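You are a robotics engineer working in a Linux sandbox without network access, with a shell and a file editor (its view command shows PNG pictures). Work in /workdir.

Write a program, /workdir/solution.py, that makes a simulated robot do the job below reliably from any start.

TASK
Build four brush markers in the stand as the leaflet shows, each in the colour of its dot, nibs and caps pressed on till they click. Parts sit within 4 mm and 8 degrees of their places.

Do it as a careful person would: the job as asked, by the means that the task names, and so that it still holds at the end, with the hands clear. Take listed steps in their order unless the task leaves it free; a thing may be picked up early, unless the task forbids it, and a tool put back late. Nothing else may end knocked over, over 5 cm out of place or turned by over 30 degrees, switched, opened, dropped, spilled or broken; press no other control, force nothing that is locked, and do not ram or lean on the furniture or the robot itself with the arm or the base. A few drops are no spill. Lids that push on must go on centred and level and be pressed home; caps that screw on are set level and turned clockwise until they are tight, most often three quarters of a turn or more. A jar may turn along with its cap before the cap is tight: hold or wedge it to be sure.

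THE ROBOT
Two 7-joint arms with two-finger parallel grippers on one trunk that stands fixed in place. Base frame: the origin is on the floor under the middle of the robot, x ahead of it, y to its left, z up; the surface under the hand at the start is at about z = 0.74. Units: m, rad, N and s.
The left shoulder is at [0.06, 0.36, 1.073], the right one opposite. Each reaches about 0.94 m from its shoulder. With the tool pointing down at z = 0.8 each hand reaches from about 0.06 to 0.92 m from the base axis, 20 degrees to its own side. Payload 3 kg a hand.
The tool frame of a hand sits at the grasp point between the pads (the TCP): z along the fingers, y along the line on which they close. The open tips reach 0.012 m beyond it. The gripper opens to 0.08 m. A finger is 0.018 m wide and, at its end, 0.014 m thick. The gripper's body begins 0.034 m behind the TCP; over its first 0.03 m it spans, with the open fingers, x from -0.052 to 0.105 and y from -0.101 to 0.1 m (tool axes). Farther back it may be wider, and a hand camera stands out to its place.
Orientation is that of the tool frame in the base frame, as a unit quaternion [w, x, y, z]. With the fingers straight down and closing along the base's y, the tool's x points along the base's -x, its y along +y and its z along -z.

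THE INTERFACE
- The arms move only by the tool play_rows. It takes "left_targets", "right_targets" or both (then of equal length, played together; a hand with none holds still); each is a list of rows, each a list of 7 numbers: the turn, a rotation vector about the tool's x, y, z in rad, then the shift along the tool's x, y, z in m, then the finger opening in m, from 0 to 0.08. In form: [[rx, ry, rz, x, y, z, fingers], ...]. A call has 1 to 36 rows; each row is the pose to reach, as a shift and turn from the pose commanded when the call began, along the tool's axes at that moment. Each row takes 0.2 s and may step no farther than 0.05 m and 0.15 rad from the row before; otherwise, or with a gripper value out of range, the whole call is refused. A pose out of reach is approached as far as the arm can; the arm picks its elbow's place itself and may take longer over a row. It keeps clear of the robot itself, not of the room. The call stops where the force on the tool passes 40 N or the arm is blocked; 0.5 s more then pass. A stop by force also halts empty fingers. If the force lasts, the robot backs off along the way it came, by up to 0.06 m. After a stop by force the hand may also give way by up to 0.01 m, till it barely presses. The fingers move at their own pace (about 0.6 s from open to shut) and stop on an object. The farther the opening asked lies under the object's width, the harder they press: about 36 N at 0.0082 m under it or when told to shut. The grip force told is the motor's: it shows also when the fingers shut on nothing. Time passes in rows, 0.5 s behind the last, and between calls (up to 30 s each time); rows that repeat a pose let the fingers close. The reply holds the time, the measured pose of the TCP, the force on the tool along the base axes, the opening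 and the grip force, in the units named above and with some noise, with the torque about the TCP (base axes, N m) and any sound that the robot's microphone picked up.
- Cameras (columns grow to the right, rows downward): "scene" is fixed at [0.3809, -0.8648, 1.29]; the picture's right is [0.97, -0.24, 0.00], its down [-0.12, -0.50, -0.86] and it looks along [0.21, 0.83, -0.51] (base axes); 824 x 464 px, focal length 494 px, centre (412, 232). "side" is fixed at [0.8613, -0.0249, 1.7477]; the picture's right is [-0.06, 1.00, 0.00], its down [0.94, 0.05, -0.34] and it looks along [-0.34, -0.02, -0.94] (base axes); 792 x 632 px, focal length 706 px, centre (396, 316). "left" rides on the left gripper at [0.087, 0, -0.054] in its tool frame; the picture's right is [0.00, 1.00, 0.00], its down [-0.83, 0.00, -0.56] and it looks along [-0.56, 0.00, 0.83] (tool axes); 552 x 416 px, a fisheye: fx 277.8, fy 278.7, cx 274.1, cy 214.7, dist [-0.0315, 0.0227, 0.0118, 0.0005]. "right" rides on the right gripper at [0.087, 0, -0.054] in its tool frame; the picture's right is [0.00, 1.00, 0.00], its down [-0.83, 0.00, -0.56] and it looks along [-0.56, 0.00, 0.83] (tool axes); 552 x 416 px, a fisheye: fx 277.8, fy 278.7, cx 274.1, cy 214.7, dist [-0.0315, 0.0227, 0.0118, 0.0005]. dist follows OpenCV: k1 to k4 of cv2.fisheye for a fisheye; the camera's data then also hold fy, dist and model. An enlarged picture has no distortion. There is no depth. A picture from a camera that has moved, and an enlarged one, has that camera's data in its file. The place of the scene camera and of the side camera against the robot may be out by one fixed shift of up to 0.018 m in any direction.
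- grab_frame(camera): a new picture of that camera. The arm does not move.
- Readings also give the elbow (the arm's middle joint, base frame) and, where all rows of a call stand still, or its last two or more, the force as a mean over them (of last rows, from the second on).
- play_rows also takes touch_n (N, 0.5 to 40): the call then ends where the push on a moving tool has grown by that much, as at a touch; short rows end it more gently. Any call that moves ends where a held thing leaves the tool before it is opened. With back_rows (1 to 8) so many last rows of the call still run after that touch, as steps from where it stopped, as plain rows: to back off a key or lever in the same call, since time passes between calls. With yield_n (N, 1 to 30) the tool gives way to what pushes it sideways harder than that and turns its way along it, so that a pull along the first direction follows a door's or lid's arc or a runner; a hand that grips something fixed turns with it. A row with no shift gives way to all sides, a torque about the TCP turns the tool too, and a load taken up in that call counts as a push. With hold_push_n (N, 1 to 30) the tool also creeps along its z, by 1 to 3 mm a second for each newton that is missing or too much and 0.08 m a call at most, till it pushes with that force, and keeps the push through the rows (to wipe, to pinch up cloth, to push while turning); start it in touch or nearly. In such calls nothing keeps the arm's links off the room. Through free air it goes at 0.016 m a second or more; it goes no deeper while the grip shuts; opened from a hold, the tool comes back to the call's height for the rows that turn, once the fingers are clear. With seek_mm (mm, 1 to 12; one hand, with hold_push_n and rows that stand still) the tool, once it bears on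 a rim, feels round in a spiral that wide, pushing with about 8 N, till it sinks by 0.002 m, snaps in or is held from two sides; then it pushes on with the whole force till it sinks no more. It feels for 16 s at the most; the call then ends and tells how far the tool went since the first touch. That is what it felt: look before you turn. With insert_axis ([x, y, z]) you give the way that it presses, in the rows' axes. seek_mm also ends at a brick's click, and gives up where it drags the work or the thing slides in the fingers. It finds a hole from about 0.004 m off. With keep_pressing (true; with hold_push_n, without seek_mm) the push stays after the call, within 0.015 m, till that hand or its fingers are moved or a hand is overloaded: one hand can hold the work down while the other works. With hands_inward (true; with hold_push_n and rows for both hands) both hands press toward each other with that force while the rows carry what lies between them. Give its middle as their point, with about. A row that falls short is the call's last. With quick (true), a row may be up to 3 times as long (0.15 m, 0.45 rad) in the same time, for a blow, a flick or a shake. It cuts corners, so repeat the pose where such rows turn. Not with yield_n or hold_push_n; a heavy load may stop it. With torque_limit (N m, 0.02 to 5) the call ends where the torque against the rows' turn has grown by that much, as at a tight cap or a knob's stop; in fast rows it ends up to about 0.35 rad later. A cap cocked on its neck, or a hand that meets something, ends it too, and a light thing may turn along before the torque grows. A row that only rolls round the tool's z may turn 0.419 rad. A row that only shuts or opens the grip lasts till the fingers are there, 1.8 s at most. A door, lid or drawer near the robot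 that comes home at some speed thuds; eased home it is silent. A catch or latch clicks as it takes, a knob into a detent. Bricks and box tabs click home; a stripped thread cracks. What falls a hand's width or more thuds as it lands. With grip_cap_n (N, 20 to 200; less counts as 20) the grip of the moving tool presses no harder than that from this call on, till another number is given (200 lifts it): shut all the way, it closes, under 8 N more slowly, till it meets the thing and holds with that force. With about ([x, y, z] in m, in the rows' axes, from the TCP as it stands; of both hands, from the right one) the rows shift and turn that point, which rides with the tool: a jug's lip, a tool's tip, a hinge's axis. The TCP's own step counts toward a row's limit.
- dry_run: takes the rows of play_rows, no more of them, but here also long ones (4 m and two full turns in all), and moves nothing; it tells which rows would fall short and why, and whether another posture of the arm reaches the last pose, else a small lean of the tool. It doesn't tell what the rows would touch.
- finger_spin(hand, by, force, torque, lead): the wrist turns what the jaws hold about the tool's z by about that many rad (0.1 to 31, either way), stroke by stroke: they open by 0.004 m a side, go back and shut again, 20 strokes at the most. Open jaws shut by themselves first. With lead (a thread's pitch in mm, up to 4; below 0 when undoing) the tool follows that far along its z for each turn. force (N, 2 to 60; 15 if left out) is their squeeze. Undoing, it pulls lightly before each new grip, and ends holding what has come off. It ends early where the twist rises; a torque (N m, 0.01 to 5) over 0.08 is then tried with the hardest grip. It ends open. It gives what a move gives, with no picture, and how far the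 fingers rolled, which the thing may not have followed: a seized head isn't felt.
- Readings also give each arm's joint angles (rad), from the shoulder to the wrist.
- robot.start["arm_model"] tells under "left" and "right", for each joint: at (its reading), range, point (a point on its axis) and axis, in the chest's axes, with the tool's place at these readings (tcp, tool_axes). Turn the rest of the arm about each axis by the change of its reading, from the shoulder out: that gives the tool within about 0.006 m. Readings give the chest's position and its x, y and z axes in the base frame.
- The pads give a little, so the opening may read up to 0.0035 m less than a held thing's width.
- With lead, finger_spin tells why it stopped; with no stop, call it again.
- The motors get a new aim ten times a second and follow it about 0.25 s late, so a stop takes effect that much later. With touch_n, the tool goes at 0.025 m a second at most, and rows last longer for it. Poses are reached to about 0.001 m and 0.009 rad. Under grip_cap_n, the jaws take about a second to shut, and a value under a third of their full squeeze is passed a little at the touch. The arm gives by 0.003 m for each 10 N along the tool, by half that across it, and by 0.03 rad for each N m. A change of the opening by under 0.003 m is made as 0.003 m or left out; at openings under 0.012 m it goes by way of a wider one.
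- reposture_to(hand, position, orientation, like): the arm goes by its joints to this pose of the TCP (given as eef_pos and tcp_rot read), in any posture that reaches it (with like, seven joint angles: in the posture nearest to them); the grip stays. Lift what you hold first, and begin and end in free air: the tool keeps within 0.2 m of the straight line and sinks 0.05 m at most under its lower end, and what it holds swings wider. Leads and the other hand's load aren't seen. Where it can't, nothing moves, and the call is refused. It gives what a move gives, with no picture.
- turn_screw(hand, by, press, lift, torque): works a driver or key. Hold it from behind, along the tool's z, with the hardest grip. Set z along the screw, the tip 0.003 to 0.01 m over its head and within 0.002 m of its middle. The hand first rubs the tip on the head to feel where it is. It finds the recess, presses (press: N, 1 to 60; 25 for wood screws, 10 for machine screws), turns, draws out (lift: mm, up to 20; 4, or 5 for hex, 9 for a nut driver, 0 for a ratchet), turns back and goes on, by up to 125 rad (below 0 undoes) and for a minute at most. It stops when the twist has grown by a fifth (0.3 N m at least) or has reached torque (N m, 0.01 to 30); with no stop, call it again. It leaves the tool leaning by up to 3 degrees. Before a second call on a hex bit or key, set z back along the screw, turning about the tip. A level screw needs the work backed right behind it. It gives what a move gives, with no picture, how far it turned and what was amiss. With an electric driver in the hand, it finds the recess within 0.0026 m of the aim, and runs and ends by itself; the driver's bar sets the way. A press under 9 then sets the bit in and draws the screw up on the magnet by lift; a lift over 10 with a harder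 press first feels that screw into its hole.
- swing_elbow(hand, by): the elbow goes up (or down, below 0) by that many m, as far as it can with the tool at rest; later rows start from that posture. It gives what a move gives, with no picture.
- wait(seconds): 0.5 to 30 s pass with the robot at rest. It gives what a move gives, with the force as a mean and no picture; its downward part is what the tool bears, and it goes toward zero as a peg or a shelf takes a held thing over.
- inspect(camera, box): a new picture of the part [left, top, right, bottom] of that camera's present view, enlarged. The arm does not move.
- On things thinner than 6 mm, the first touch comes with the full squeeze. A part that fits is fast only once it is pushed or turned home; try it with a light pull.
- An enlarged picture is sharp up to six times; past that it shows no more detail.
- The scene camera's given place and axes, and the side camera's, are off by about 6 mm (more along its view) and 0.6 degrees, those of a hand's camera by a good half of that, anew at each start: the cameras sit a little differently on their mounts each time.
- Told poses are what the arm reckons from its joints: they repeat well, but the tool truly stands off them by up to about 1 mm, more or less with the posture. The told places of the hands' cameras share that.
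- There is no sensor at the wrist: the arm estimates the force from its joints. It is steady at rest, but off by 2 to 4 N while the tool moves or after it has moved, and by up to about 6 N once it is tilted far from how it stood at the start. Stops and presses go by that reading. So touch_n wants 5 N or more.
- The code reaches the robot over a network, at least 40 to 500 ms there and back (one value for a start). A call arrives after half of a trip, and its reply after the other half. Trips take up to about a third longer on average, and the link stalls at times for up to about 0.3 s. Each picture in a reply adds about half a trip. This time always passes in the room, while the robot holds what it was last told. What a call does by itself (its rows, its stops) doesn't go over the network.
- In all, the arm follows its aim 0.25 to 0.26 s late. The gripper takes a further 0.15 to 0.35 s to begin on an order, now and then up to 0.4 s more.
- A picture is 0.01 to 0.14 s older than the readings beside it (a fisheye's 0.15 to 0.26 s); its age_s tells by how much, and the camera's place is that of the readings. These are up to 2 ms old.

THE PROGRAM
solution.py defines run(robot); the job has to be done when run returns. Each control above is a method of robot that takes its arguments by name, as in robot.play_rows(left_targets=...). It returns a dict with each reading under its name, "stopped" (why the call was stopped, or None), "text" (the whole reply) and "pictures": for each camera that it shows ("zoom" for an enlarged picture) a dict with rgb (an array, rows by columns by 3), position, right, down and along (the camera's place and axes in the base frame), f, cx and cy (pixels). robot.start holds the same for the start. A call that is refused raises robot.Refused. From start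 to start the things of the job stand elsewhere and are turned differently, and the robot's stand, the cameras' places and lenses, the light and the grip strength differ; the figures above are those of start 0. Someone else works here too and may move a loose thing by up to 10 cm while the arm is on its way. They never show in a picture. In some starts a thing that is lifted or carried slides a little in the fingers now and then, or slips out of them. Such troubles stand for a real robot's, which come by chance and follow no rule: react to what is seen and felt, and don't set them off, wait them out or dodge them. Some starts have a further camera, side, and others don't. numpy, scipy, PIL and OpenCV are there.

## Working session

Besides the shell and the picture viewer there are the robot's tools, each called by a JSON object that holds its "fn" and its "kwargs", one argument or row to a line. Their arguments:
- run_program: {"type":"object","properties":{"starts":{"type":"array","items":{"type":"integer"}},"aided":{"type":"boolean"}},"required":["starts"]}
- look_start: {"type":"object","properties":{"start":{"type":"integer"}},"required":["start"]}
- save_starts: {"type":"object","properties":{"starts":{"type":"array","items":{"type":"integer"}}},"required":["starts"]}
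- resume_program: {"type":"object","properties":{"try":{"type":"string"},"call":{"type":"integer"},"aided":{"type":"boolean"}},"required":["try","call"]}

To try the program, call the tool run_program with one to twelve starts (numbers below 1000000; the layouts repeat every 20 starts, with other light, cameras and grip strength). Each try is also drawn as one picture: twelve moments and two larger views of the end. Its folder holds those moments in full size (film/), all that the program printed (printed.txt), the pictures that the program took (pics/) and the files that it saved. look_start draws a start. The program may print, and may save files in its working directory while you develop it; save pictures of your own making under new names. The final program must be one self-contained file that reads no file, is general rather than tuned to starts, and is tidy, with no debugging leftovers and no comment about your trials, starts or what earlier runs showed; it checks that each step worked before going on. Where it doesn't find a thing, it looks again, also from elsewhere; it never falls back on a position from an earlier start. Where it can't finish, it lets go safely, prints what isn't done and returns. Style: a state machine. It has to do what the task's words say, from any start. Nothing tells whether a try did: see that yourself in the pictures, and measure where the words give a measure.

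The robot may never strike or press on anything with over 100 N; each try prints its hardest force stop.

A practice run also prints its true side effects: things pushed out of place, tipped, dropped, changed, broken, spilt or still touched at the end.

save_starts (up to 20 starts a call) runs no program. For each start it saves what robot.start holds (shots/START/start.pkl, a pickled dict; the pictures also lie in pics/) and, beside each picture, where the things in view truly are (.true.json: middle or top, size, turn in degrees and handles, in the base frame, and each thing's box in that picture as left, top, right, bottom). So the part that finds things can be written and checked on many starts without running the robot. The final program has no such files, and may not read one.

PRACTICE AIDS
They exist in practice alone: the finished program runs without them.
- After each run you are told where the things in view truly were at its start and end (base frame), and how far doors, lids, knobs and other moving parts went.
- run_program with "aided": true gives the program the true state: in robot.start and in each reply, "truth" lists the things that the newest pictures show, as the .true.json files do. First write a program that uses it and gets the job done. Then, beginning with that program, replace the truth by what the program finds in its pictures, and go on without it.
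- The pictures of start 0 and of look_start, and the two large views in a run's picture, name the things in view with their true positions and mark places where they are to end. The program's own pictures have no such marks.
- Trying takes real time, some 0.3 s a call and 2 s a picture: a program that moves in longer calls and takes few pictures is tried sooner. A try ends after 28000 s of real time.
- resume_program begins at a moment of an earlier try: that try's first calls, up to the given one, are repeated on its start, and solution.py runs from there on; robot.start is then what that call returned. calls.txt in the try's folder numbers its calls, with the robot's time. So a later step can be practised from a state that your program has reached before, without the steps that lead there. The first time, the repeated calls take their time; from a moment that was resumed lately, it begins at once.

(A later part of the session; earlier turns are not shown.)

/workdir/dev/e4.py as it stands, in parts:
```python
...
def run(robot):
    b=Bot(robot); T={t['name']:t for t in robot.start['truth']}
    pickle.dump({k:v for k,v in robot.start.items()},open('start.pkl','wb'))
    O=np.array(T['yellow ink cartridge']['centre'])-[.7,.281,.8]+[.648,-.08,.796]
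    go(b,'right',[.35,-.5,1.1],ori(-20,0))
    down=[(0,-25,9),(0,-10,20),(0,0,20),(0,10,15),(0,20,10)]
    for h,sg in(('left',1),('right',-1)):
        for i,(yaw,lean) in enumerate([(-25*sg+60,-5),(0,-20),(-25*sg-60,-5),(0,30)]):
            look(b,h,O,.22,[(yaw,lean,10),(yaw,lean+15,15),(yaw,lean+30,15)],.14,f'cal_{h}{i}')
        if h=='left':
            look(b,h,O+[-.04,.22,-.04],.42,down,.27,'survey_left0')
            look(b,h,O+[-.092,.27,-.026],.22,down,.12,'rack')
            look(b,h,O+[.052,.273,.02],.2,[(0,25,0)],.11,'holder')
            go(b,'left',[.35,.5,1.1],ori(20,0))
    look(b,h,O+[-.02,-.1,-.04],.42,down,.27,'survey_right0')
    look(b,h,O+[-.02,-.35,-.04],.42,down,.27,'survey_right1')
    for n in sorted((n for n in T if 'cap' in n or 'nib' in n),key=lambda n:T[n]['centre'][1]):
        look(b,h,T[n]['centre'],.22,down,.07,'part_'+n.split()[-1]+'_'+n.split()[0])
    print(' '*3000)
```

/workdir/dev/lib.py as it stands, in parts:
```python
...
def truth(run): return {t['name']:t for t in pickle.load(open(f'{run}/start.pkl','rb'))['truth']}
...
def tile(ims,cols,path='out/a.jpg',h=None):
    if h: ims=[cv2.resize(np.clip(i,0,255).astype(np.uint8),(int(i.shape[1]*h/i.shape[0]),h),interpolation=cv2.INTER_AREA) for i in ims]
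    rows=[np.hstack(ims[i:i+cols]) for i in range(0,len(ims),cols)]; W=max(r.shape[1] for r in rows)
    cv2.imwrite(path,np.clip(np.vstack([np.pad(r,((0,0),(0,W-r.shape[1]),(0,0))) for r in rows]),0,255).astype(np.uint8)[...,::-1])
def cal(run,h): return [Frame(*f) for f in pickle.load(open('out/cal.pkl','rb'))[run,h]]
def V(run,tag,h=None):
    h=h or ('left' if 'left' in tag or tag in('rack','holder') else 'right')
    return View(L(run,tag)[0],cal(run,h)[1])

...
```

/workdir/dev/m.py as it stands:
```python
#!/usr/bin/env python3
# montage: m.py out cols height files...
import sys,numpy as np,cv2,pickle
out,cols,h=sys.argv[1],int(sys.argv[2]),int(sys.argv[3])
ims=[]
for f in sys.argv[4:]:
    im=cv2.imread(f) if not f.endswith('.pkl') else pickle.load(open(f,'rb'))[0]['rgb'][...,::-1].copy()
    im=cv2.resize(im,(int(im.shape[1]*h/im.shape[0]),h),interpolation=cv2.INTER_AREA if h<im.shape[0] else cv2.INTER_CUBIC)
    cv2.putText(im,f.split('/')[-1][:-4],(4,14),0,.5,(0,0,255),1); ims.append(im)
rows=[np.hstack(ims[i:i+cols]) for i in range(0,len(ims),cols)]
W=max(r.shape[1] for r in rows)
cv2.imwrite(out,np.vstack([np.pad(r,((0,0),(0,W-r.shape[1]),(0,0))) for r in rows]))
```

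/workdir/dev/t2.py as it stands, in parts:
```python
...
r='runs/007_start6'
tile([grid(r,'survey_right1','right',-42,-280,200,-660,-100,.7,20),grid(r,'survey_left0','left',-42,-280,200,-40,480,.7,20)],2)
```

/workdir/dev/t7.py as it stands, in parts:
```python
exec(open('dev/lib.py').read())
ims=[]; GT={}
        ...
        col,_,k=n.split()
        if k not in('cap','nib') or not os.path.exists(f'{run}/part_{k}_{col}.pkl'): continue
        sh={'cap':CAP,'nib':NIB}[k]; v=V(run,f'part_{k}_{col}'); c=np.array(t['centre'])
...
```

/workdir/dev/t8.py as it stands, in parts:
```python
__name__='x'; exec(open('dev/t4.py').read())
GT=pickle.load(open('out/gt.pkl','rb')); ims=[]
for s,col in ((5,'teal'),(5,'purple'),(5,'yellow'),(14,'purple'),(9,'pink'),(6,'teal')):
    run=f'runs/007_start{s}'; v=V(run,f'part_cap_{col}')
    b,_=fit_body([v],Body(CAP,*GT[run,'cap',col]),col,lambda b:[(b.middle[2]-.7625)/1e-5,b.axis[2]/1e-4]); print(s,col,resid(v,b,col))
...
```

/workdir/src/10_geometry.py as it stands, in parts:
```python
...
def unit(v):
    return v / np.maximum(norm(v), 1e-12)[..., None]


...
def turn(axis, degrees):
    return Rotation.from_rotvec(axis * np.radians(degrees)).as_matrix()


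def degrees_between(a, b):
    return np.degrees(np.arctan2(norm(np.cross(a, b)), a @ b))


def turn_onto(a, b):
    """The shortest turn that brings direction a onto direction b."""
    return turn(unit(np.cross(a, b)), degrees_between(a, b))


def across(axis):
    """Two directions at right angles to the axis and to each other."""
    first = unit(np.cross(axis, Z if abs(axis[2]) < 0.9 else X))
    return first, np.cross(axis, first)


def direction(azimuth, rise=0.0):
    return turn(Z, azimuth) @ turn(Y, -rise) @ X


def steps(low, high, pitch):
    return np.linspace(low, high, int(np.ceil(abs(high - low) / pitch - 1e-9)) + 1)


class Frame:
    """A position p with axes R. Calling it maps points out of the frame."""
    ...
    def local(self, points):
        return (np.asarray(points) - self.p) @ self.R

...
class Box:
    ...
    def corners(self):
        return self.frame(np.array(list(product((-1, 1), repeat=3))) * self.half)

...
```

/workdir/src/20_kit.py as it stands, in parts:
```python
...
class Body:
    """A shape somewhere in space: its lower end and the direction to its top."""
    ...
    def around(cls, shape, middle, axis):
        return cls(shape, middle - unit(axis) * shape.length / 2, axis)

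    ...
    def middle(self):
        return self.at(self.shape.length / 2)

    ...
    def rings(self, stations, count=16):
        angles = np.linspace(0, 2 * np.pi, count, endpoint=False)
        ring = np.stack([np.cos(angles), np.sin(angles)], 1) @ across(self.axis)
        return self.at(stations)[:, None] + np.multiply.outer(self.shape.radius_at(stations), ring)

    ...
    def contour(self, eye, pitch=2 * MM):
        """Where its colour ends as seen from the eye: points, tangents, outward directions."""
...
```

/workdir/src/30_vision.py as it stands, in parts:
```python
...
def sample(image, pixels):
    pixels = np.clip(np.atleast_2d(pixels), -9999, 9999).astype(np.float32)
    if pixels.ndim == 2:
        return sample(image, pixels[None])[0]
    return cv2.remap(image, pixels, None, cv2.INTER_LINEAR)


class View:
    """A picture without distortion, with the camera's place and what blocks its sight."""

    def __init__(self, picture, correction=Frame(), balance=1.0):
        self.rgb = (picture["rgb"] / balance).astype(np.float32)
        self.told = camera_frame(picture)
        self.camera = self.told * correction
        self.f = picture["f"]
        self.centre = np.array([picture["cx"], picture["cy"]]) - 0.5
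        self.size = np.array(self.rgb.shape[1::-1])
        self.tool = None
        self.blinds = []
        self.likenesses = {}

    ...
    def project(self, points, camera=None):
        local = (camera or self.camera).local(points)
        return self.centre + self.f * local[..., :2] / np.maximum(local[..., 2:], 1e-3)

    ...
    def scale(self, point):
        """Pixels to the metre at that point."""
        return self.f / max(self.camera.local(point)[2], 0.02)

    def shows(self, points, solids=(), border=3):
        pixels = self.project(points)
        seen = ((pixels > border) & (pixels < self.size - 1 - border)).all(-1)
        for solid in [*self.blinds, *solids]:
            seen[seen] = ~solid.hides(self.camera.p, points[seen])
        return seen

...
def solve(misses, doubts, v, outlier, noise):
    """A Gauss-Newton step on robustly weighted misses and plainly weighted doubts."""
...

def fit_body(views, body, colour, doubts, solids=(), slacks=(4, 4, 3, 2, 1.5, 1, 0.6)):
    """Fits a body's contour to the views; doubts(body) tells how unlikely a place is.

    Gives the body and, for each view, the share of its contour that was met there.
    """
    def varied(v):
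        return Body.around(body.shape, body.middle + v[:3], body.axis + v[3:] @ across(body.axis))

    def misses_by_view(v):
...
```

View /workdir/out/a.jpg

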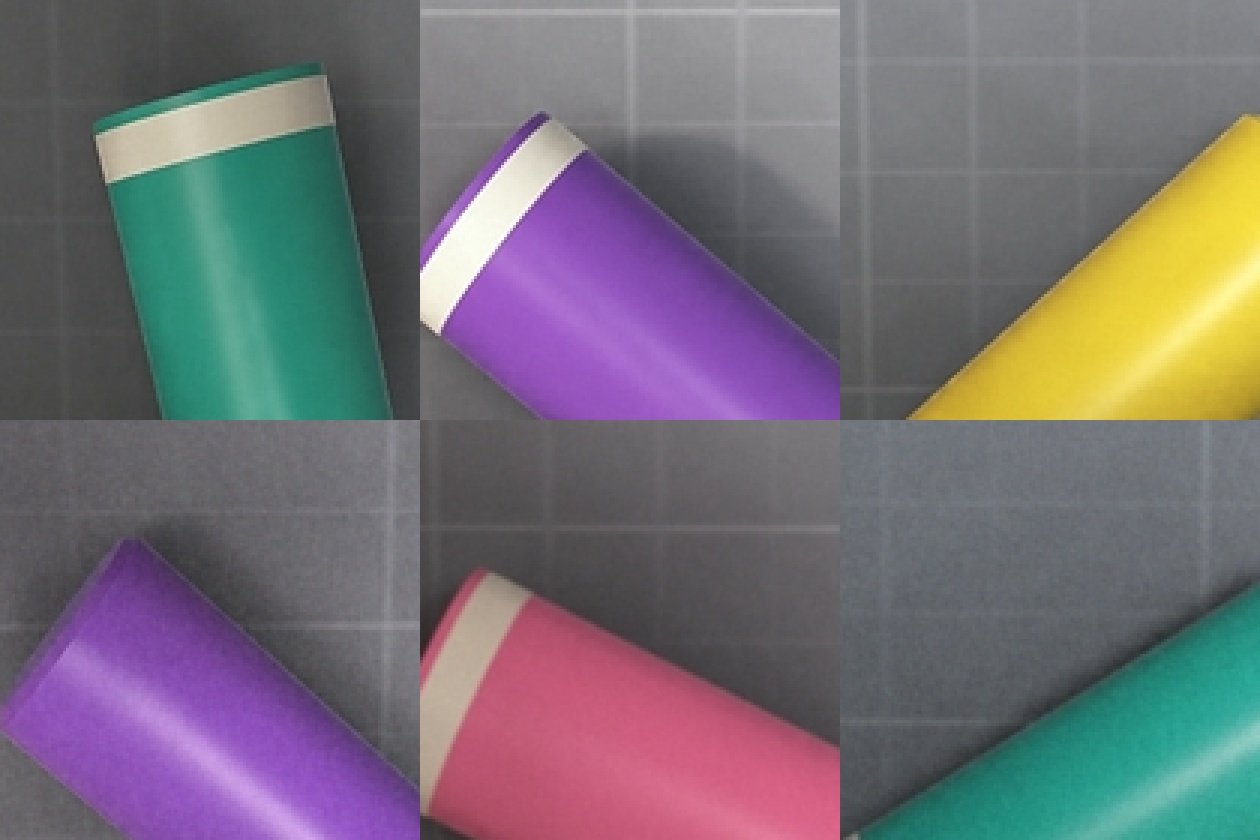

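```bash
cd /workdir; cat > dev/t9.py <<'EOF'
exec(open('dev/lib.py').read())
GT=pickle.load(open('out/gt.pkl','rb'))
def hs(v,P):
    P=P[v.shows(P)]
    if len(P)<5: return None
    c=sample(v.smooth,v.project(P)); h=cv2.cvtColor(c[None]+4,cv2.COLOR_RGB2HSV)[0]; return h
def f(h): return '-' if h is None else 'h%s s%s v%d'%(np.percentile(h[:,0],[3,50,97]).round().astype(int).tolist(),(100*np.percentile(h[:,1],[5,50,95])).round().astype(int).tolist(),np.median(h[:,2]))
def patch(F,xs,ys,z): return F(np.stack(np.meshgrid(np.linspace(*xs,25),np.linspace(*ys,25),[z]),-1).reshape(-1,3)*MM)
for s in (5,6,9,14):
    run=f'runs/007_start{s}'; F=cal(run,'right')[0]; print('==',s)
    for col in COLOURS:
        H=[]
        for k,sh in (('cap',CAP),('nib',NIB)):
            b=Body(sh,*GT[run,k,col])
            for tag in (f'part_{k}_{col}','survey_right0','survey_right1'):
                v=V(run,tag); st=steps(.008,.03,.001); P=b.rings(st,40); n=unit(P-b.at(st)[:,None]).reshape(-1,3); P=P.reshape(-1,3); h=hs(v,P[(n*unit(v.camera.p-P)).sum(1)>.6])
                if h is not None: H.append(h)
        print(' ',col,f(np.vstack(H)),[int(np.median(h[:,0])) for h in H])
    for tag in ('survey_right0','survey_right1'):
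        v=V(run,tag); print(' ',tag[-1],'table',f(hs(v,patch(F,(135,165),(-400,0),-56))),'strip',f(hs(v,patch(F,(19,22),(-365,-180),-39))),'stand',f(hs(v,patch(F,(15,22),(-110,110),0))),'mat',f(hs(v,patch(F,(60,110),(-380,0),-44)))[:60])
EOF
python3 dev/t9.py; dev/m.py out/a.jpg 4 420 runs/007_start{5,6,9,14}/survey_right1.pkl runs/007_start{5,6,9,14}/survey_left0.pkl runs/007_start{5,6,9,14}/holder.pkl
```

```text
== 5
  pink h[325, 338, 343] s[29, 46, 51] v233 [339, 338, 331, 337, 340, 333]
  yellow h[47, 52, 58] s[51, 67, 75] v237 [48, 52, 54, 52, 51, 54]
  teal h[165, 169, 174] s[35, 64, 70] v187 [166, 171, 169, 169, 170]
  purple h[272, 275, 278] s[35, 52, 56] v209 [275, 277, 277, 272, 274, 274]
  0 table h[39, 43, 45] s[36, 40, 43] v233 strip h[29, 32, 38] s[35, 42, 45] v206 stand h[48, 59, 63] s[3, 6, 10] v258 mat h[26, 220, 343] s[0, 2, 48] v136
  1 table h[42, 44, 47] s[34, 37, 40] v240 strip h[34, 37, 38] s[32, 34, 38] v237 stand h[67, 71, 74] s[4, 5, 5] v258 mat h[55, 220, 341] s[3, 4, 40] v164
== 6
  pink h[321, 335, 342] s[25, 44, 51] v210 [334, 337, 327, 339, 326]
  yellow h[48, 54, 62] s[32, 64, 74] v212 [49, 55, 53, 51, 56, 58]
  teal h[162, 171, 174] s[43, 66, 73] v162 [171, 170, 172, 170, 167, 171]
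  purple h[269, 271, 275] s[36, 53, 57] v177 [270, 271, 274, 270, 271, 273]
  0 table h[22, 44, 335] s[32, 39, 44] v192 strip h[29, 32, 38] s[38, 44, 46] v159 stand h[48, 86, 99] s[2, 3, 8] v221 mat h[166, 219, 312] s[1, 2, 6] v107
  1 table h[39, 46, 327] s[28, 34, 40] v225 strip h[36, 38, 40] s[27, 30, 34] v224 stand h[88, 107, 127] s[1, 2, 3] v244 mat h[207, 217, 237] s[4, 5, 6] v168
== 9
  pink h[336, 341, 345] s[39, 50, 54] v236 [343, 340, 337, 342, 340, 338]
  yellow h[43, 46, 52] s[54, 73, 76] v227 [43, 47, 48, 44, 46, 49]
  teal h[163, 166, 170] s[52, 62, 69] v112 [164, 164, 167, 165, 169]
  purple h[276, 277, 279] s[44, 53, 55] v153 [277, 276, 277, 276, 277, 276]
  0 table h[33, 35, 131] s[42, 45, 49] v185 strip h[27, 30, 33] s[41, 45, 48] v223 stand h[32, 35, 42] s[12, 13, 20] v258 mat h[3, 307, 357] s[2, 3, 20] v116
  1 table h[34, 38, 163] s[40, 42, 46] v227 strip h[29, 31, 32] s[37, 39, 41] v216 stand h[34, 35, 36] s[13, 13, 14] v258 mat h[266, 287, 311] s[2, 2, 40] v142
== 14
  pink h[323, 336, 348] s[26, 45, 53] v251 [335, 332, 327, 339, 336, 326]
  yellow h[45, 51, 60] s[37, 64, 75] v251 [50, 54, 57, 49, 48, 55]
  teal h[168, 171, 173] s[43, 66, 70] v188 [169, 172, 169, 171, 172]
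  purple h[272, 274, 278] s[37, 53, 57] v207 [274, 275, 276, 273, 275, 275]
  0 table h[38, 41, 56] s[37, 39, 57] v243 strip h[28, 31, 34] s[36, 42, 46] v213 stand h[35, 53, 63] s[4, 6, 11] v257 mat h[172, 250, 277] s[3, 4, 49] v165
  1 table h[38, 40, 58] s[36, 38, 64] v248 strip h[31, 33, 34] s[34, 36, 38] v237 stand h[57, 60, 63] s[5, 5, 6] v258 mat h[172, 245, 276] s[4, 5, 45] v172
```

View /workdir/out/a.jpg

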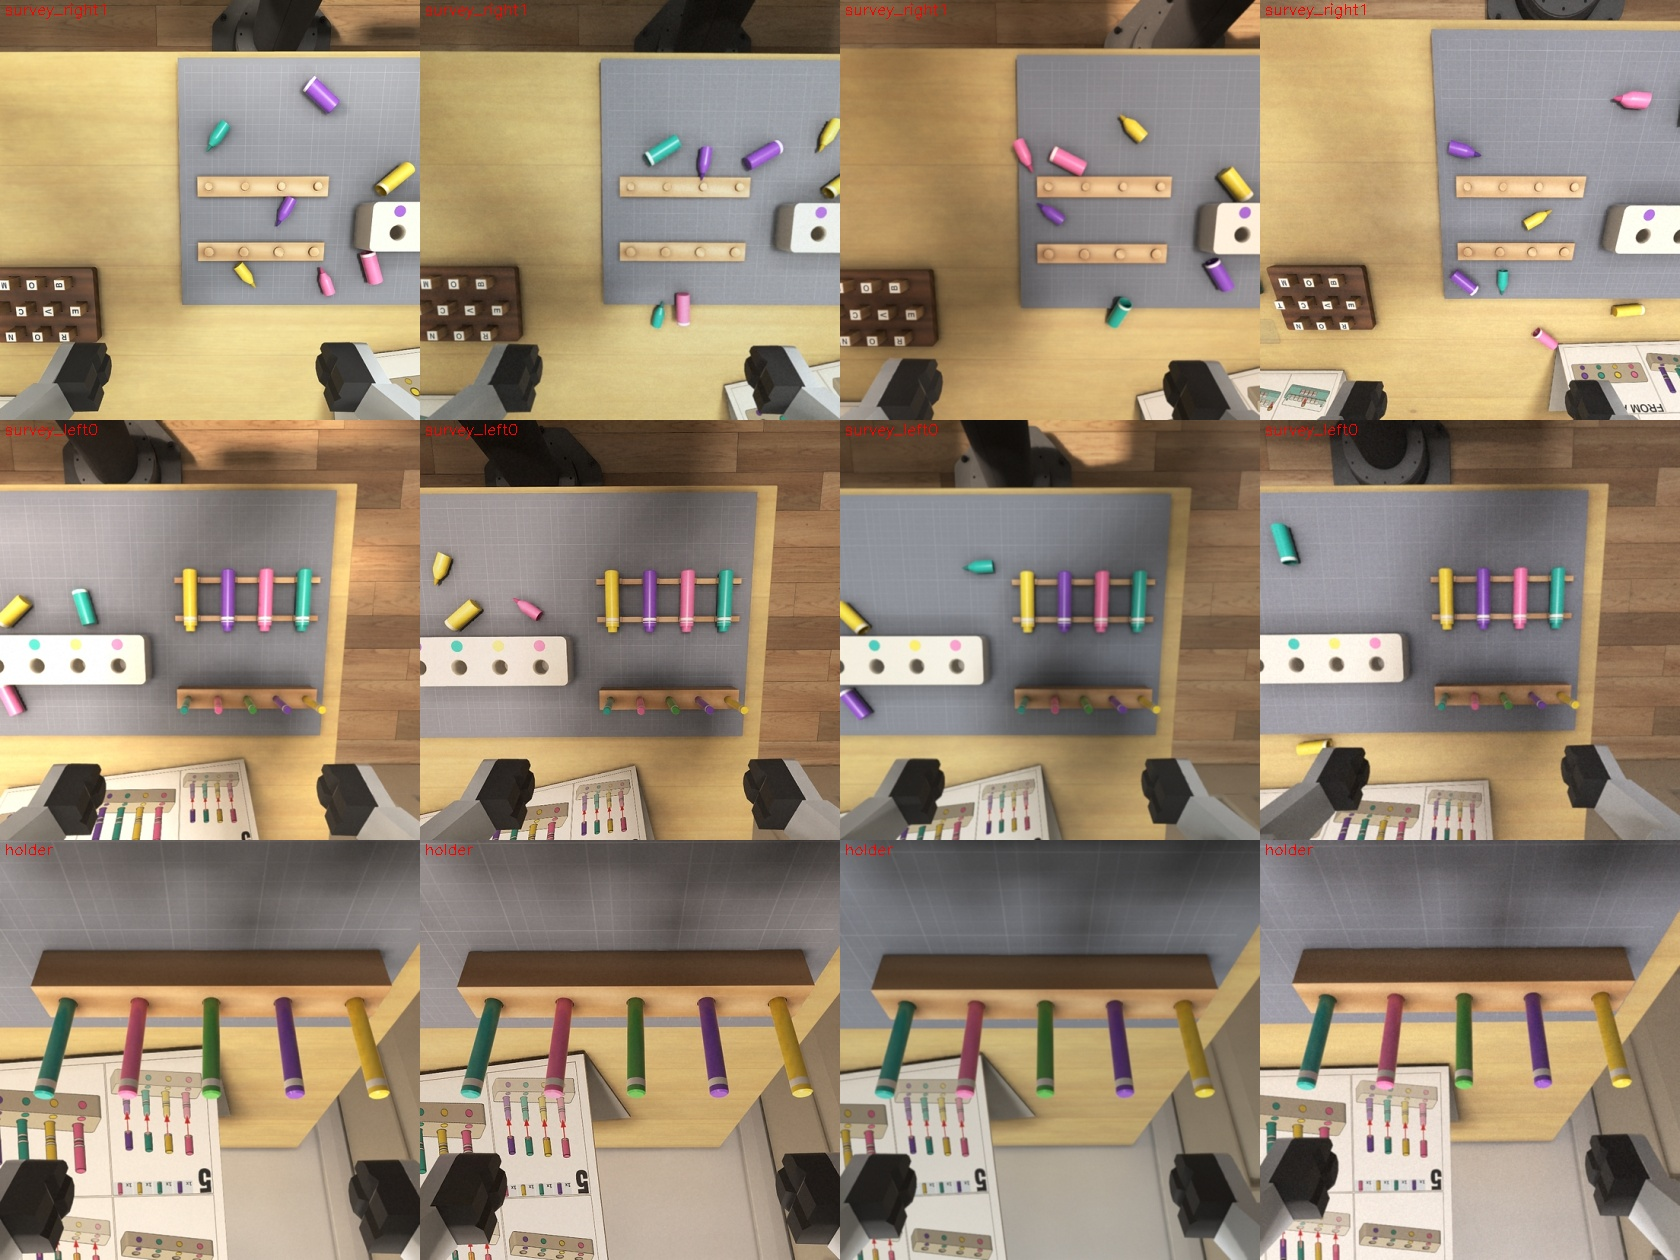

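```bash
cd /workdir; cat >> dev/lib.py <<'EOF'
def drawbox(view,boxes,im=None,k=1,col=(0,255,0)):
    im=cv2.resize(np.clip(view.rgb,0,255).astype(np.uint8),None,fx=k,fy=k,interpolation=cv2.INTER_CUBIC) if im is None else im
    for b in boxes:
        c=b.corners()
        if view.camera.local(c)[:,2].min()<.01: continue
        u=np.round(((view.project(c)+.5)*k-.5)*16).astype(int)
        for i in range(8):
            for j in (1,2,4):
                if not i&j: cv2.line(im,tuple(u[i].tolist()),tuple(u[i|j].tolist()),col,1,cv2.LINE_AA,4)
    return im
EOF
cat > dev/t10.py <<'EOF'
exec(open('dev/lib.py').read())
def fx(F):
    B=[Box(F,(-83,-53),(-372,-172),(-44,-40)),Box(F,(17,47),(-372,-180),(-44,-40))]
    B+=[Box(F,(-74.5,-61.5),(y-6.5,y+6.5),(-40,-32)) for y in (-355,-300,-245,-190)]+[Box(F,(24,40),(y-8,y+8),(-40,-32)) for y in (-355,-300,-245,-195)]
    B+=[Box(F,(x-4,x+4),(166,384),(-44,-36)) for x in (-123,-68)]+[Box(F,(x-4,x+4),(y+s*10.5,y+s*14),(-36,-30)) for x in (-123,-68) for y in (189,244,299,354) for s in (-1,1)]
    return B+[Box(F,(40,64),(170,380),(-44,-22))]
ims=[]
for run,tag,h,P,w in (('runs/003_start0','cap_end0','right',(-68,-190,-40),200),('runs/007_start9','part_cap_teal','right',(32,-245,-40),150),('runs/007_start6','holder','left',(52,200,-30),130),('runs/007_start6','holder','left',(52,350,-30),130),('runs/003_start0','cart_f','left',None,0),('runs/007_start6','rack','left',(-92,200,-30),130)):
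    if P is None: continue
    v=V(run,tag,h); F=cal(run,h)[0]; im=drawbox(v,fx(F),k=3); u=np.clip(v.project(F(np.array(P)*MM)).astype(int),w,552-w)*3; ims.append(im[u[1]-3*w:u[1]+3*w,u[0]-3*w:u[0]+3*w])
for tag,h in (('cal_left0','left'),('cal_right2','right'),('cal_right0','right')):
    run='runs/007_start6'; v=V(run,tag,h); F=cal(run,h)[0]; ims.append(drawbox(v,fx(F),k=2))
tile(ims,4,h=480)
EOF
python3 dev/t10.py
```

```text
(no output)
```

View /workdir/out/a.jpg

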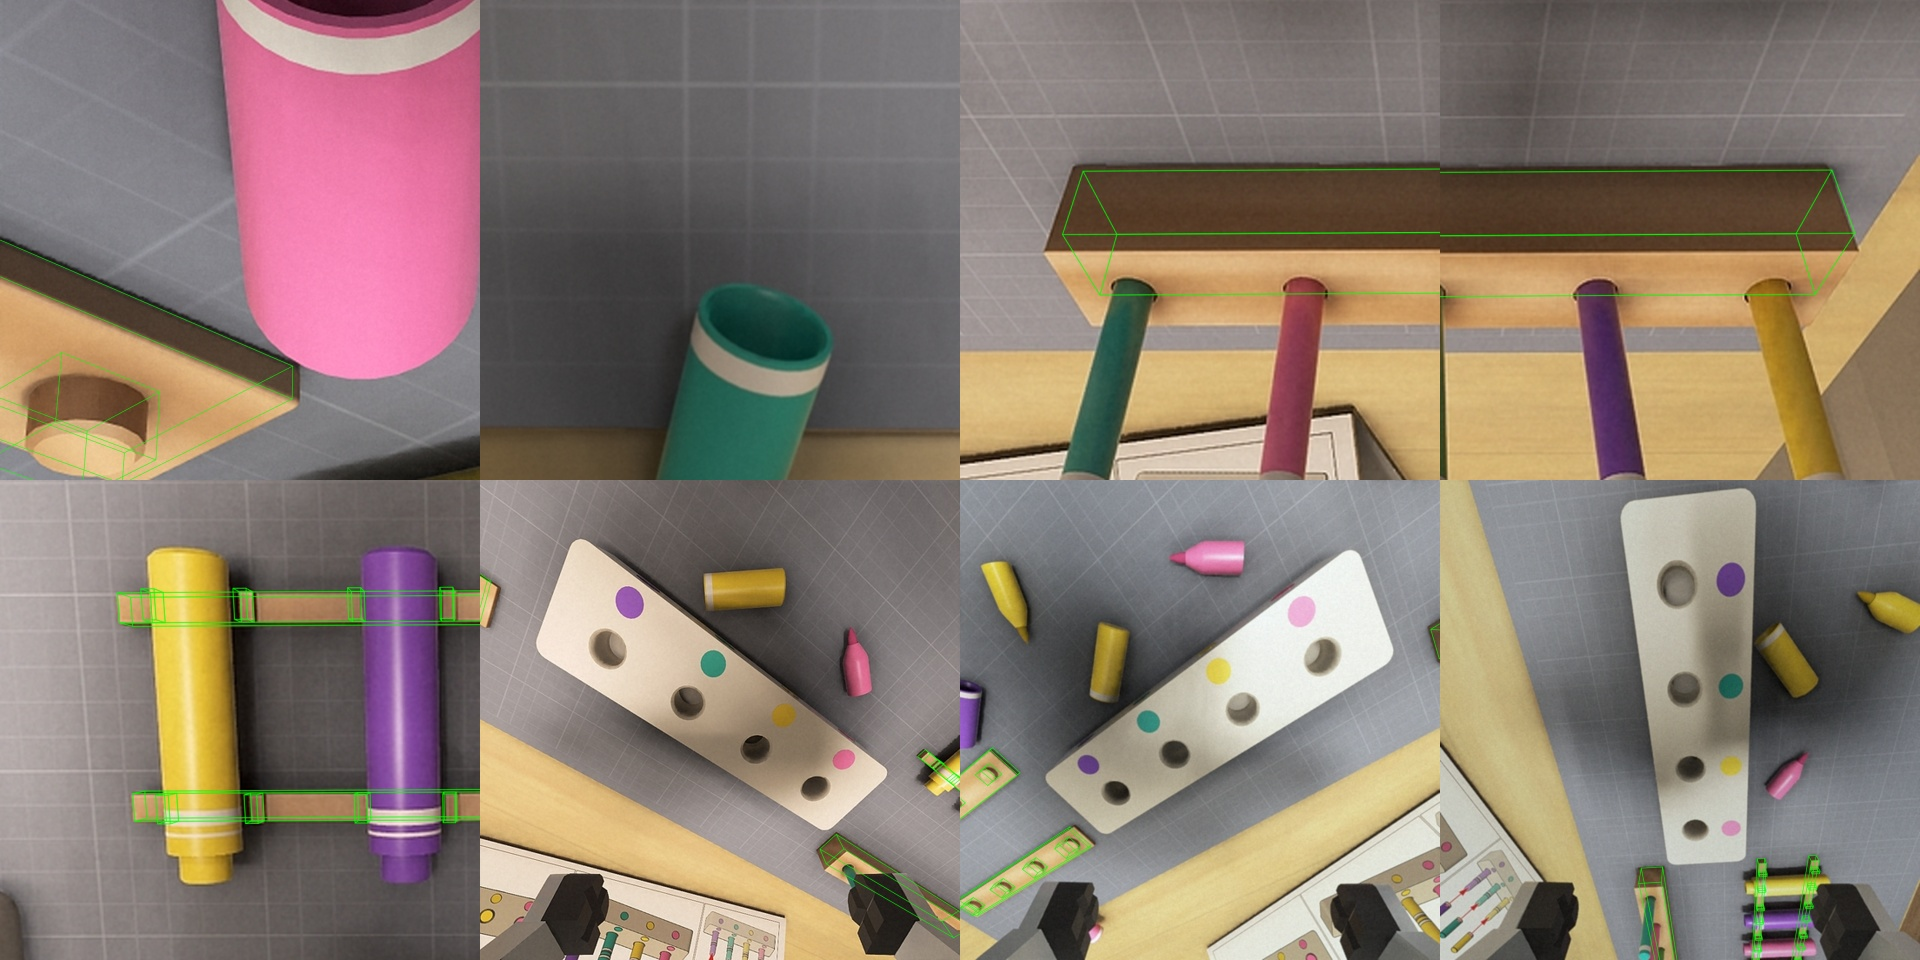

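```bash
cd /workdir
python3 - <<'EOF'
s=open('src/30_vision.py').read()
a=s.index('def fit_body')
s=s[:a]+'''def fit_body(view, body, colour, doubts, solids=()):
    """Fits a body's contour to a view; doubts(body) tells how unlikely a place is.

    Gives the body and how well its contour was met, from 0 to 1.
    """
    def varied(v):
        return Body.around(body.shape, body.middle + v[:3], body.axis + v[3:] @ sideways)

    def misses(v):
        new = varied(v)
        moved = new.foot + (points - body.foot) @ turn_onto(body.axis, new.axis).T
        return ((view.project(moved) - edges) * normals).sum(1)[seen & found] * pixel

    for slack in np.array([4, 4, 3, 2, 1.5, 1, 0.6, 0.6, 0.6, 0.6]) * MM:
        pixel, sideways = 1 / view.scale(body.middle), across(body.axis)
        points, tangents, outward = body.contour(view.camera.p)
        seen = view.shows(points, [body, *solids])
        pixels, normals = view.normals(points, tangents, outward)
        edges, found = view.edges(pixels, normals, max(slack / pixel, 1.5), colour)
        noise = max(slack / 4, pixel / 2)
        v = solve(misses, lambda v: np.r_[doubts(varied(v)), v[:3] / 0.01, v[3:] / 0.3],
                  np.zeros(5), noise, noise)
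        met = 1 / (1 + (misses(v) / (0.3 * MM + 0.6 * pixel)) ** 2)
        body = varied(v)
        if (seen & found).sum() < 0.3 * seen.sum():
            break
    return body, met.sum() / max(seen.sum(), 0.3 * len(seen))


'''
s=s.replace('def __init__(self, picture, correction=Frame(), balance=1.0):\n        self.rgb = (picture["rgb"] / balance).astype(np.float32)','def __init__(self, picture, correction=Frame()):\n        self.rgb = picture["rgb"].astype(np.float32)')
open('src/30_vision.py','w').write(s)
EOF
cat > dev/t11.py <<'EOF'
exec(open('dev/lib.py').read())
GT=pickle.load(open('out/gt.pkl','rb'))
for (run,k,col),(f,a) in GT.items():
    if k!='nib': continue
    t=[t for n,t in truth(run).items() if k in n and col in n][0]; v=V(run,f'part_{k}_{col}'); az=np.degrees(np.arctan2(a[1],a[0])); t0=time.time()
    R=[fit_body(v,Body.around(NIB,np.array(t['centre']),direction(az+5,r)),col,lambda b:[]) for r in (0,-30,30)]
    print(run[-2:],col[:4],[(round(float(s),2),round(float(degrees_between(b.axis,Z)-t['tilt']),1),round(float(b.middle[2]-t['centre'][2])*1e3,1)) for b,s in R],round(time.time()-t0,2))
for s,px in ((0,[(543,75),(689,132),(582,279),(456,200)]),):
    v=View(pickle.load(open(f'shots/{s}/start.pkl','rb'))['pictures']['scene'])
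    def C(p): return (Frame([p[0],p[1],.74],turn(Z,p[2])@turn(Y,p[3])))([[0,p[4]/2,p[5]],[0,-p[4]/2,p[5]],[0,-p[4]/2,0],[0,p[4]/2,0]])
    r=least_squares(lambda p:(v.project(C(p))-px).ravel(),[.87,0,0,25,.42,.3]); print(r.x,r.fun.round(1))
EOF
python3 dev/t11.py
```

```text
14 pink [(0.93, -1.5, -1.6), (0.85, 13.1, -0.9), (0.93, -1.7, -1.6)] 0.12
14 yell [(0.93, -0.6, -0.8), (0.87, 12.9, 0.0), (0.93, -0.6, -0.8)] 0.1
14 teal [(0.9, 0.3, -0.8), (0.9, 0.3, -0.8), (0.9, -17.4, -2.1)] 0.11
14 purp [(0.92, -1.4, -2.3), (0.85, 11.9, -1.8), (0.92, -1.4, -2.2)] 0.09
t5 pink [(0.94, -0.7, -1.8), (0.72, 7.1, -4.6), (0.94, -0.5, -1.7)] 0.1
t5 yell [(0.92, -0.8, -0.7), (0.9, 6.3, -0.4), (0.92, -0.8, -0.7)] 0.09
t5 teal [(0.93, -1.3, -2.0), (0.86, 13.5, -1.7), (0.93, -1.3, -2.0)] 0.1
t5 purp [(0.9, -0.2, -2.0), (0.88, 5.7, -1.5), (0.9, -0.2, -2.0)] 0.11
t6 pink [(0.98, -1.6, -0.7), (0.78, 21.2, 0.2), (0.98, -1.7, -0.7)] 0.1
t6 yell [(0.9, -1.6, -0.3), (0.82, 12.3, 0.9), (0.9, -1.6, -0.3)] 0.1
t6 teal [(0.89, -1.0, 0.0), (0.64, 21.4, -1.4), (0.89, -1.1, 0.0)] 0.1
t6 purp [(0.89, -1.8, 0.3), (0.81, 11.7, 0.9), (0.89, -1.8, 0.3)] 0.09
t9 pink [(0.93, -0.6, 1.6), (0.89, 12.0, 2.1), (0.93, -0.6, 1.6)] 0.1
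t9 yell [(0.98, -0.6, 0.0), (0.87, 14.7, 0.5), (0.98, -0.6, -0.0)] 0.1
t9 teal [(0.92, -0.6, 0.7), (0.86, 12.9, 1.4), (0.92, -0.6, 0.8)] 0.1
t9 purp [(0.93, -1.8, 0.9), (0.83, 14.9, 1.3), (0.95, -1.8, 0.9)] 0.1
[ 0.8085 -0.0365 16.5827 40.6995  0.3871  0.3358] [-3.1  5.8  2.6 -4.1 -2.5  1.1  2.8 -1.8]
```

```bash
cd /workdir; cat >> dev/lib.py <<'EOF'
def shot(s): return pickle.load(open(f'shots/{s}/start.pkl','rb'))
def shot_truth(s):
    T={}
    for f in glob.glob(f'shots/{s}/pics/*.true.json')+glob.glob(f'shots/{s+20}/pics/*.true.json')+glob.glob(f'shots/{s+40}/pics/*.true.json'):
        for t in json.load(open(f))['things']: T[t['name']]=t
    return T
def shot_origin(s): return np.array(shot_truth(s)['yellow ink cartridge']['centre'])-[.7,.281,.8]+[.648,-.08,.796]
EOF
python3 - <<'EOF'
exec(open('dev/lib.py').read())
print([(s,shot_origin(s)[:2].round(2).tolist(),'side' in shot(s)['pictures'],len(shot_truth(s))) for s in range(20)])
ims=[]
for s in (0,2,5,8):
    v=View(shot(s)['pictures']['scene']); u=v.project(shot_origin(s)+[.28,0,.08]).astype(int); x0,y0=np.clip(u-140,0,[824-280,464-280]); print(s,x0,y0)
    im=cv2.resize(v.rgb[y0:y0+280,x0:x0+280],None,fx=2,fy=2,interpolation=cv2.INTER_CUBIC); ims.append(im)
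tile(ims,2)
EOF
```

```text
[(0, [0.65, -0.08], True, 16), (1, [0.65, -0.08], True, 16), (2, [0.5, 0.02], True, 16), (3, [0.6, -0.03], True, 16), (4, [0.5, -0.08], True, 16), (5, [0.65, 0.12], True, 16), (6, [0.6, 0.12], True, 16), (7, [0.55, 0.02], True, 16), (8, [0.65, 0.02], True, 16), (9, [0.6, -0.08], True, 16), (10, [0.6, 0.12], True, 16), (11, [0.6, -0.08], True, 16), (12, [0.6, 0.07], True, 16), (13, [0.6, 0.07], True, 16), (14, [0.7, 0.07], True, 16), (15, [0.5, 0.02], True, 16), (16, [0.7, -0.03], True, 16), (17, [0.65, 0.07], True, 16), (18, [0.55, -0.03], True, 16), (19, [0.6, 0.07], True, 16)]
0 443 38
2 114 56
5 448 41
8 463 75
```

View /workdir/out/a.jpg

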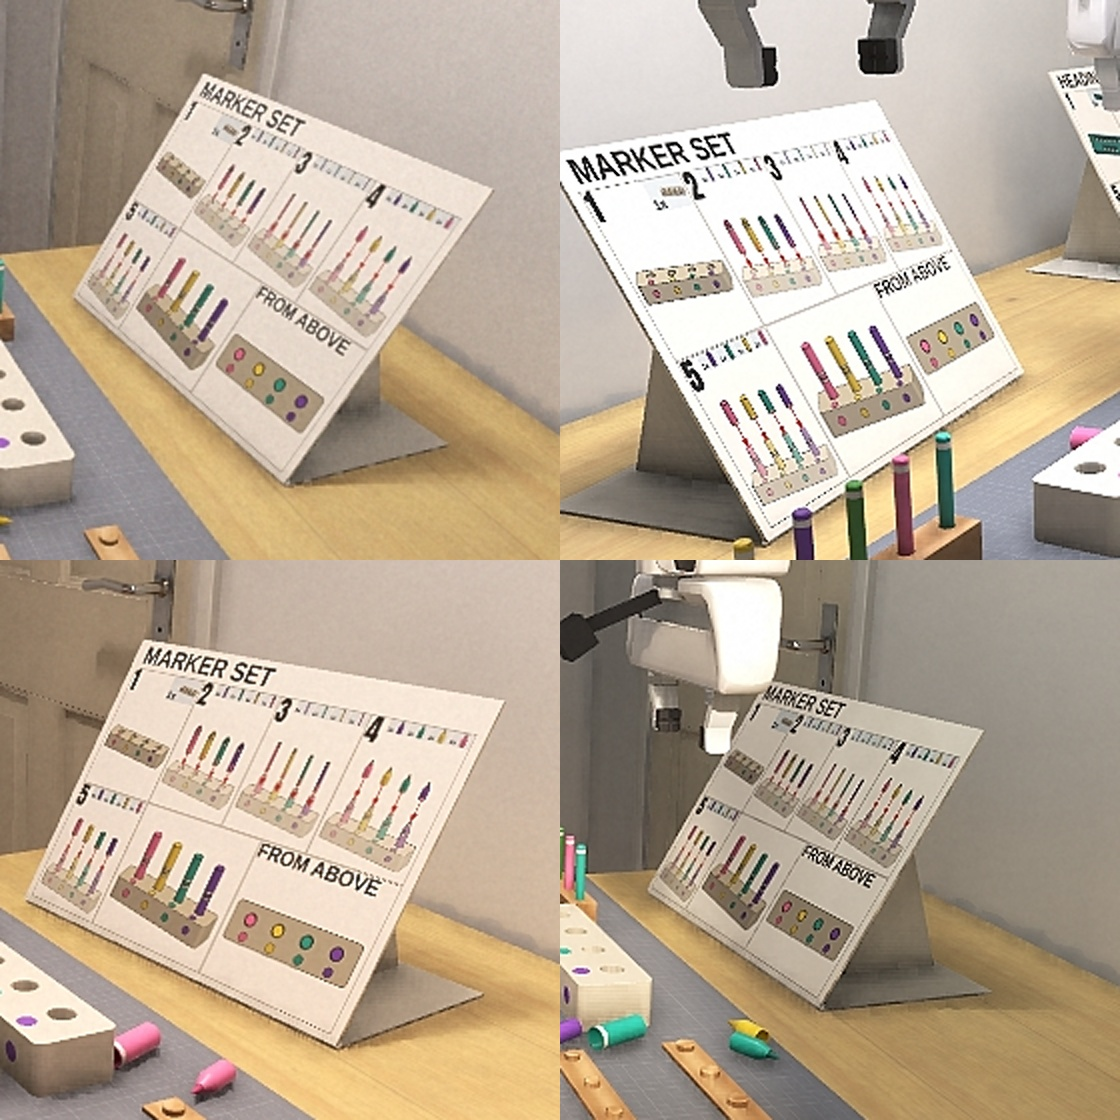

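```bash
cd /workdir; python3 - <<'EOF'
exec(open('dev/lib.py').read())
for s,o,px in ((0,(443,38),[(203,73),(494,189),(286,484),(73,298)]),(5,(448,41),[(143,80),(503,140),(338,486),(26,342)]),(8,(463,75),[(206,122),(422,169),(263,447),(88,330)])):
    v=View(shot(s)['pictures']['scene']); px=np.array(px)/2+o
    def C(p): return (Frame([p[0],p[1],.743],turn(Z,p[2])@turn(Y,p[3])))([[0,p[4]/2,p[5]],[0,-p[4]/2,p[5]],[0,-p[4]/2,0],[0,p[4]/2,0]])
    r=least_squares(lambda p:(v.project(C(p))-px).ravel(),[.87,0,0,25,.42,.3]); print(r.x[:2]-shot_origin(s)[:2],r.x[2:],r.fun.round(1))
st=shot(0); print(st['arm_model']['left']['range'], st['arm_model']['left']['at']); print(np.array(st['arm_model']['left']['point'])); print(st.keys())
print([ (np.round(shot(s)['left_eef_pos'],2).tolist(),np.round(shot(s)['right_eef_pos'],2).tolist(),np.round(shot(s)['pictures']['scene']['position'],2).tolist()) for s in range(0,20,2)])
print([ 'side' in shot(s)['pictures'] for s in (20,29,34,54)], [{k:v for k,v in shot(s)['pictures']['left'].items() if k in('f','fy','cx','cy','dist','model')} for s in (1,2,29)], [shot(s)['pictures']['left']['rgb'].shape for s in (1,2,3,29)],{shot(s)['pictures'][c].get('model') for s in range(20) for c in('scene','side')})
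EOF
```

```text
[0.1995 0.0612] [ 6.8249 29.5825  0.423   0.3053] [ 0.1  0.3 -0.1 -0.2  0.1  0.2 -0.1 -0.2]
[0.2084 0.0658] [10.0287 29.329   0.4122  0.307 ] [ 0.3 -0.6 -0.3  0.4  0.3 -0.  -0.3  0.1]
[0.203  0.0986] [ 3.3829 29.1976  0.4114  0.2961] [-0.2 -0.9  0.2  0.7 -0.2 -0.4  0.2  0.5]
[[-2.86234, 2.86234], [-1.72788, 1.72788], [-2.86234, 2.86234], [0.10472, 3.03687], [-2.86234, 2.86234], [-0.57596, 3.12414], [-3.64774, 2.07694]] [0.17593, -0.0171, 0.08971, 2.09858, 0.00105, 1.06029, 0.26581]
[[0.06   0.36   0.    ]
 [0.06   0.36   0.    ]
 [0.0547 0.3609 0.316 ]
 [0.1343 0.3393 0.3174]
 [0.4965 0.241  0.2016]
 [0.4965 0.241  0.2016]
 [0.5814 0.218  0.0946]]
dict_keys(['stopped', 'text', 'clock', 'left_eef_pos', 'left_tcp_rot', 'left_contact_force', 'left_ft_torque', 'left_opening', 'left_gripper_force', 'left_joint angles', 'left_elbow', 'right_eef_pos', 'right_tcp_rot', 'right_contact_force', 'right_ft_torque', 'right_opening', 'right_gripper_force', 'right_joint angles', 'right_elbow', 'chest position', 'chest axes', 'pictures', 'arm_model'])
[([0.58, 0.22, 1.07], [0.49, -0.28, 1.08], [0.38, -0.86, 1.29]), ([0.52, 0.33, 1.08], [0.61, -0.2, 1.02], [0.1, 0.84, 1.13]), ([0.55, 0.18, 1.08], [0.47, -0.27, 1.07], [0.21, -1.01, 1.14]), ([0.45, 0.37, 1.02], [0.41, -0.03, 1.1], [0.27, -0.64, 1.15]), ([0.6, 0.28, 1.11], [0.64, -0.23, 1.05], [0.29, -1.13, 1.19]), ([0.43, 0.31, 1.03], [0.48, -0.08, 1.03], [0.36, 0.89, 1.29]), ([0.46, 0.29, 1.07], [0.57, -0.11, 1.07], [0.01, -1.11, 1.11]), ([0.54, 0.28, 1.07], [0.56, -0.14, 1.09], [0.26, 0.78, 1.24]), ([0.51, 0.35, 1.07], [0.54, -0.21, 1.03], [0.14, 0.68, 1.11]), ([0.53, 0.22, 1.06], [0.59, -0.19, 1.1], [0.06, 1.08, 1.31])]
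[True, True, True, True] [{'f': 277.8, 'cx': 274.1, 'cy': 214.7, 'fy': 278.7, 'dist': array([-0.0315,  0.0227,  0.0118,  0.0005]), 'model': 'fisheye'}, {'f': 277.8, 'cx': 274.1, 'cy': 214.7, 'fy': 278.7, 'dist': array([-0.0315,  0.0227,  0.0118,  0.0005]), 'model': 'fisheye'}, {'f': 277.8, 'cx': 274.1, 'cy': 214.7, 'fy': 278.7, 'dist': array([-0.0315,  0.0227,  0.0118,  0.0005]), 'model': 'fisheye'}] [(416, 552, 3), (416, 552, 3), (416, 552, 3), (416, 552, 3)] {None}
```

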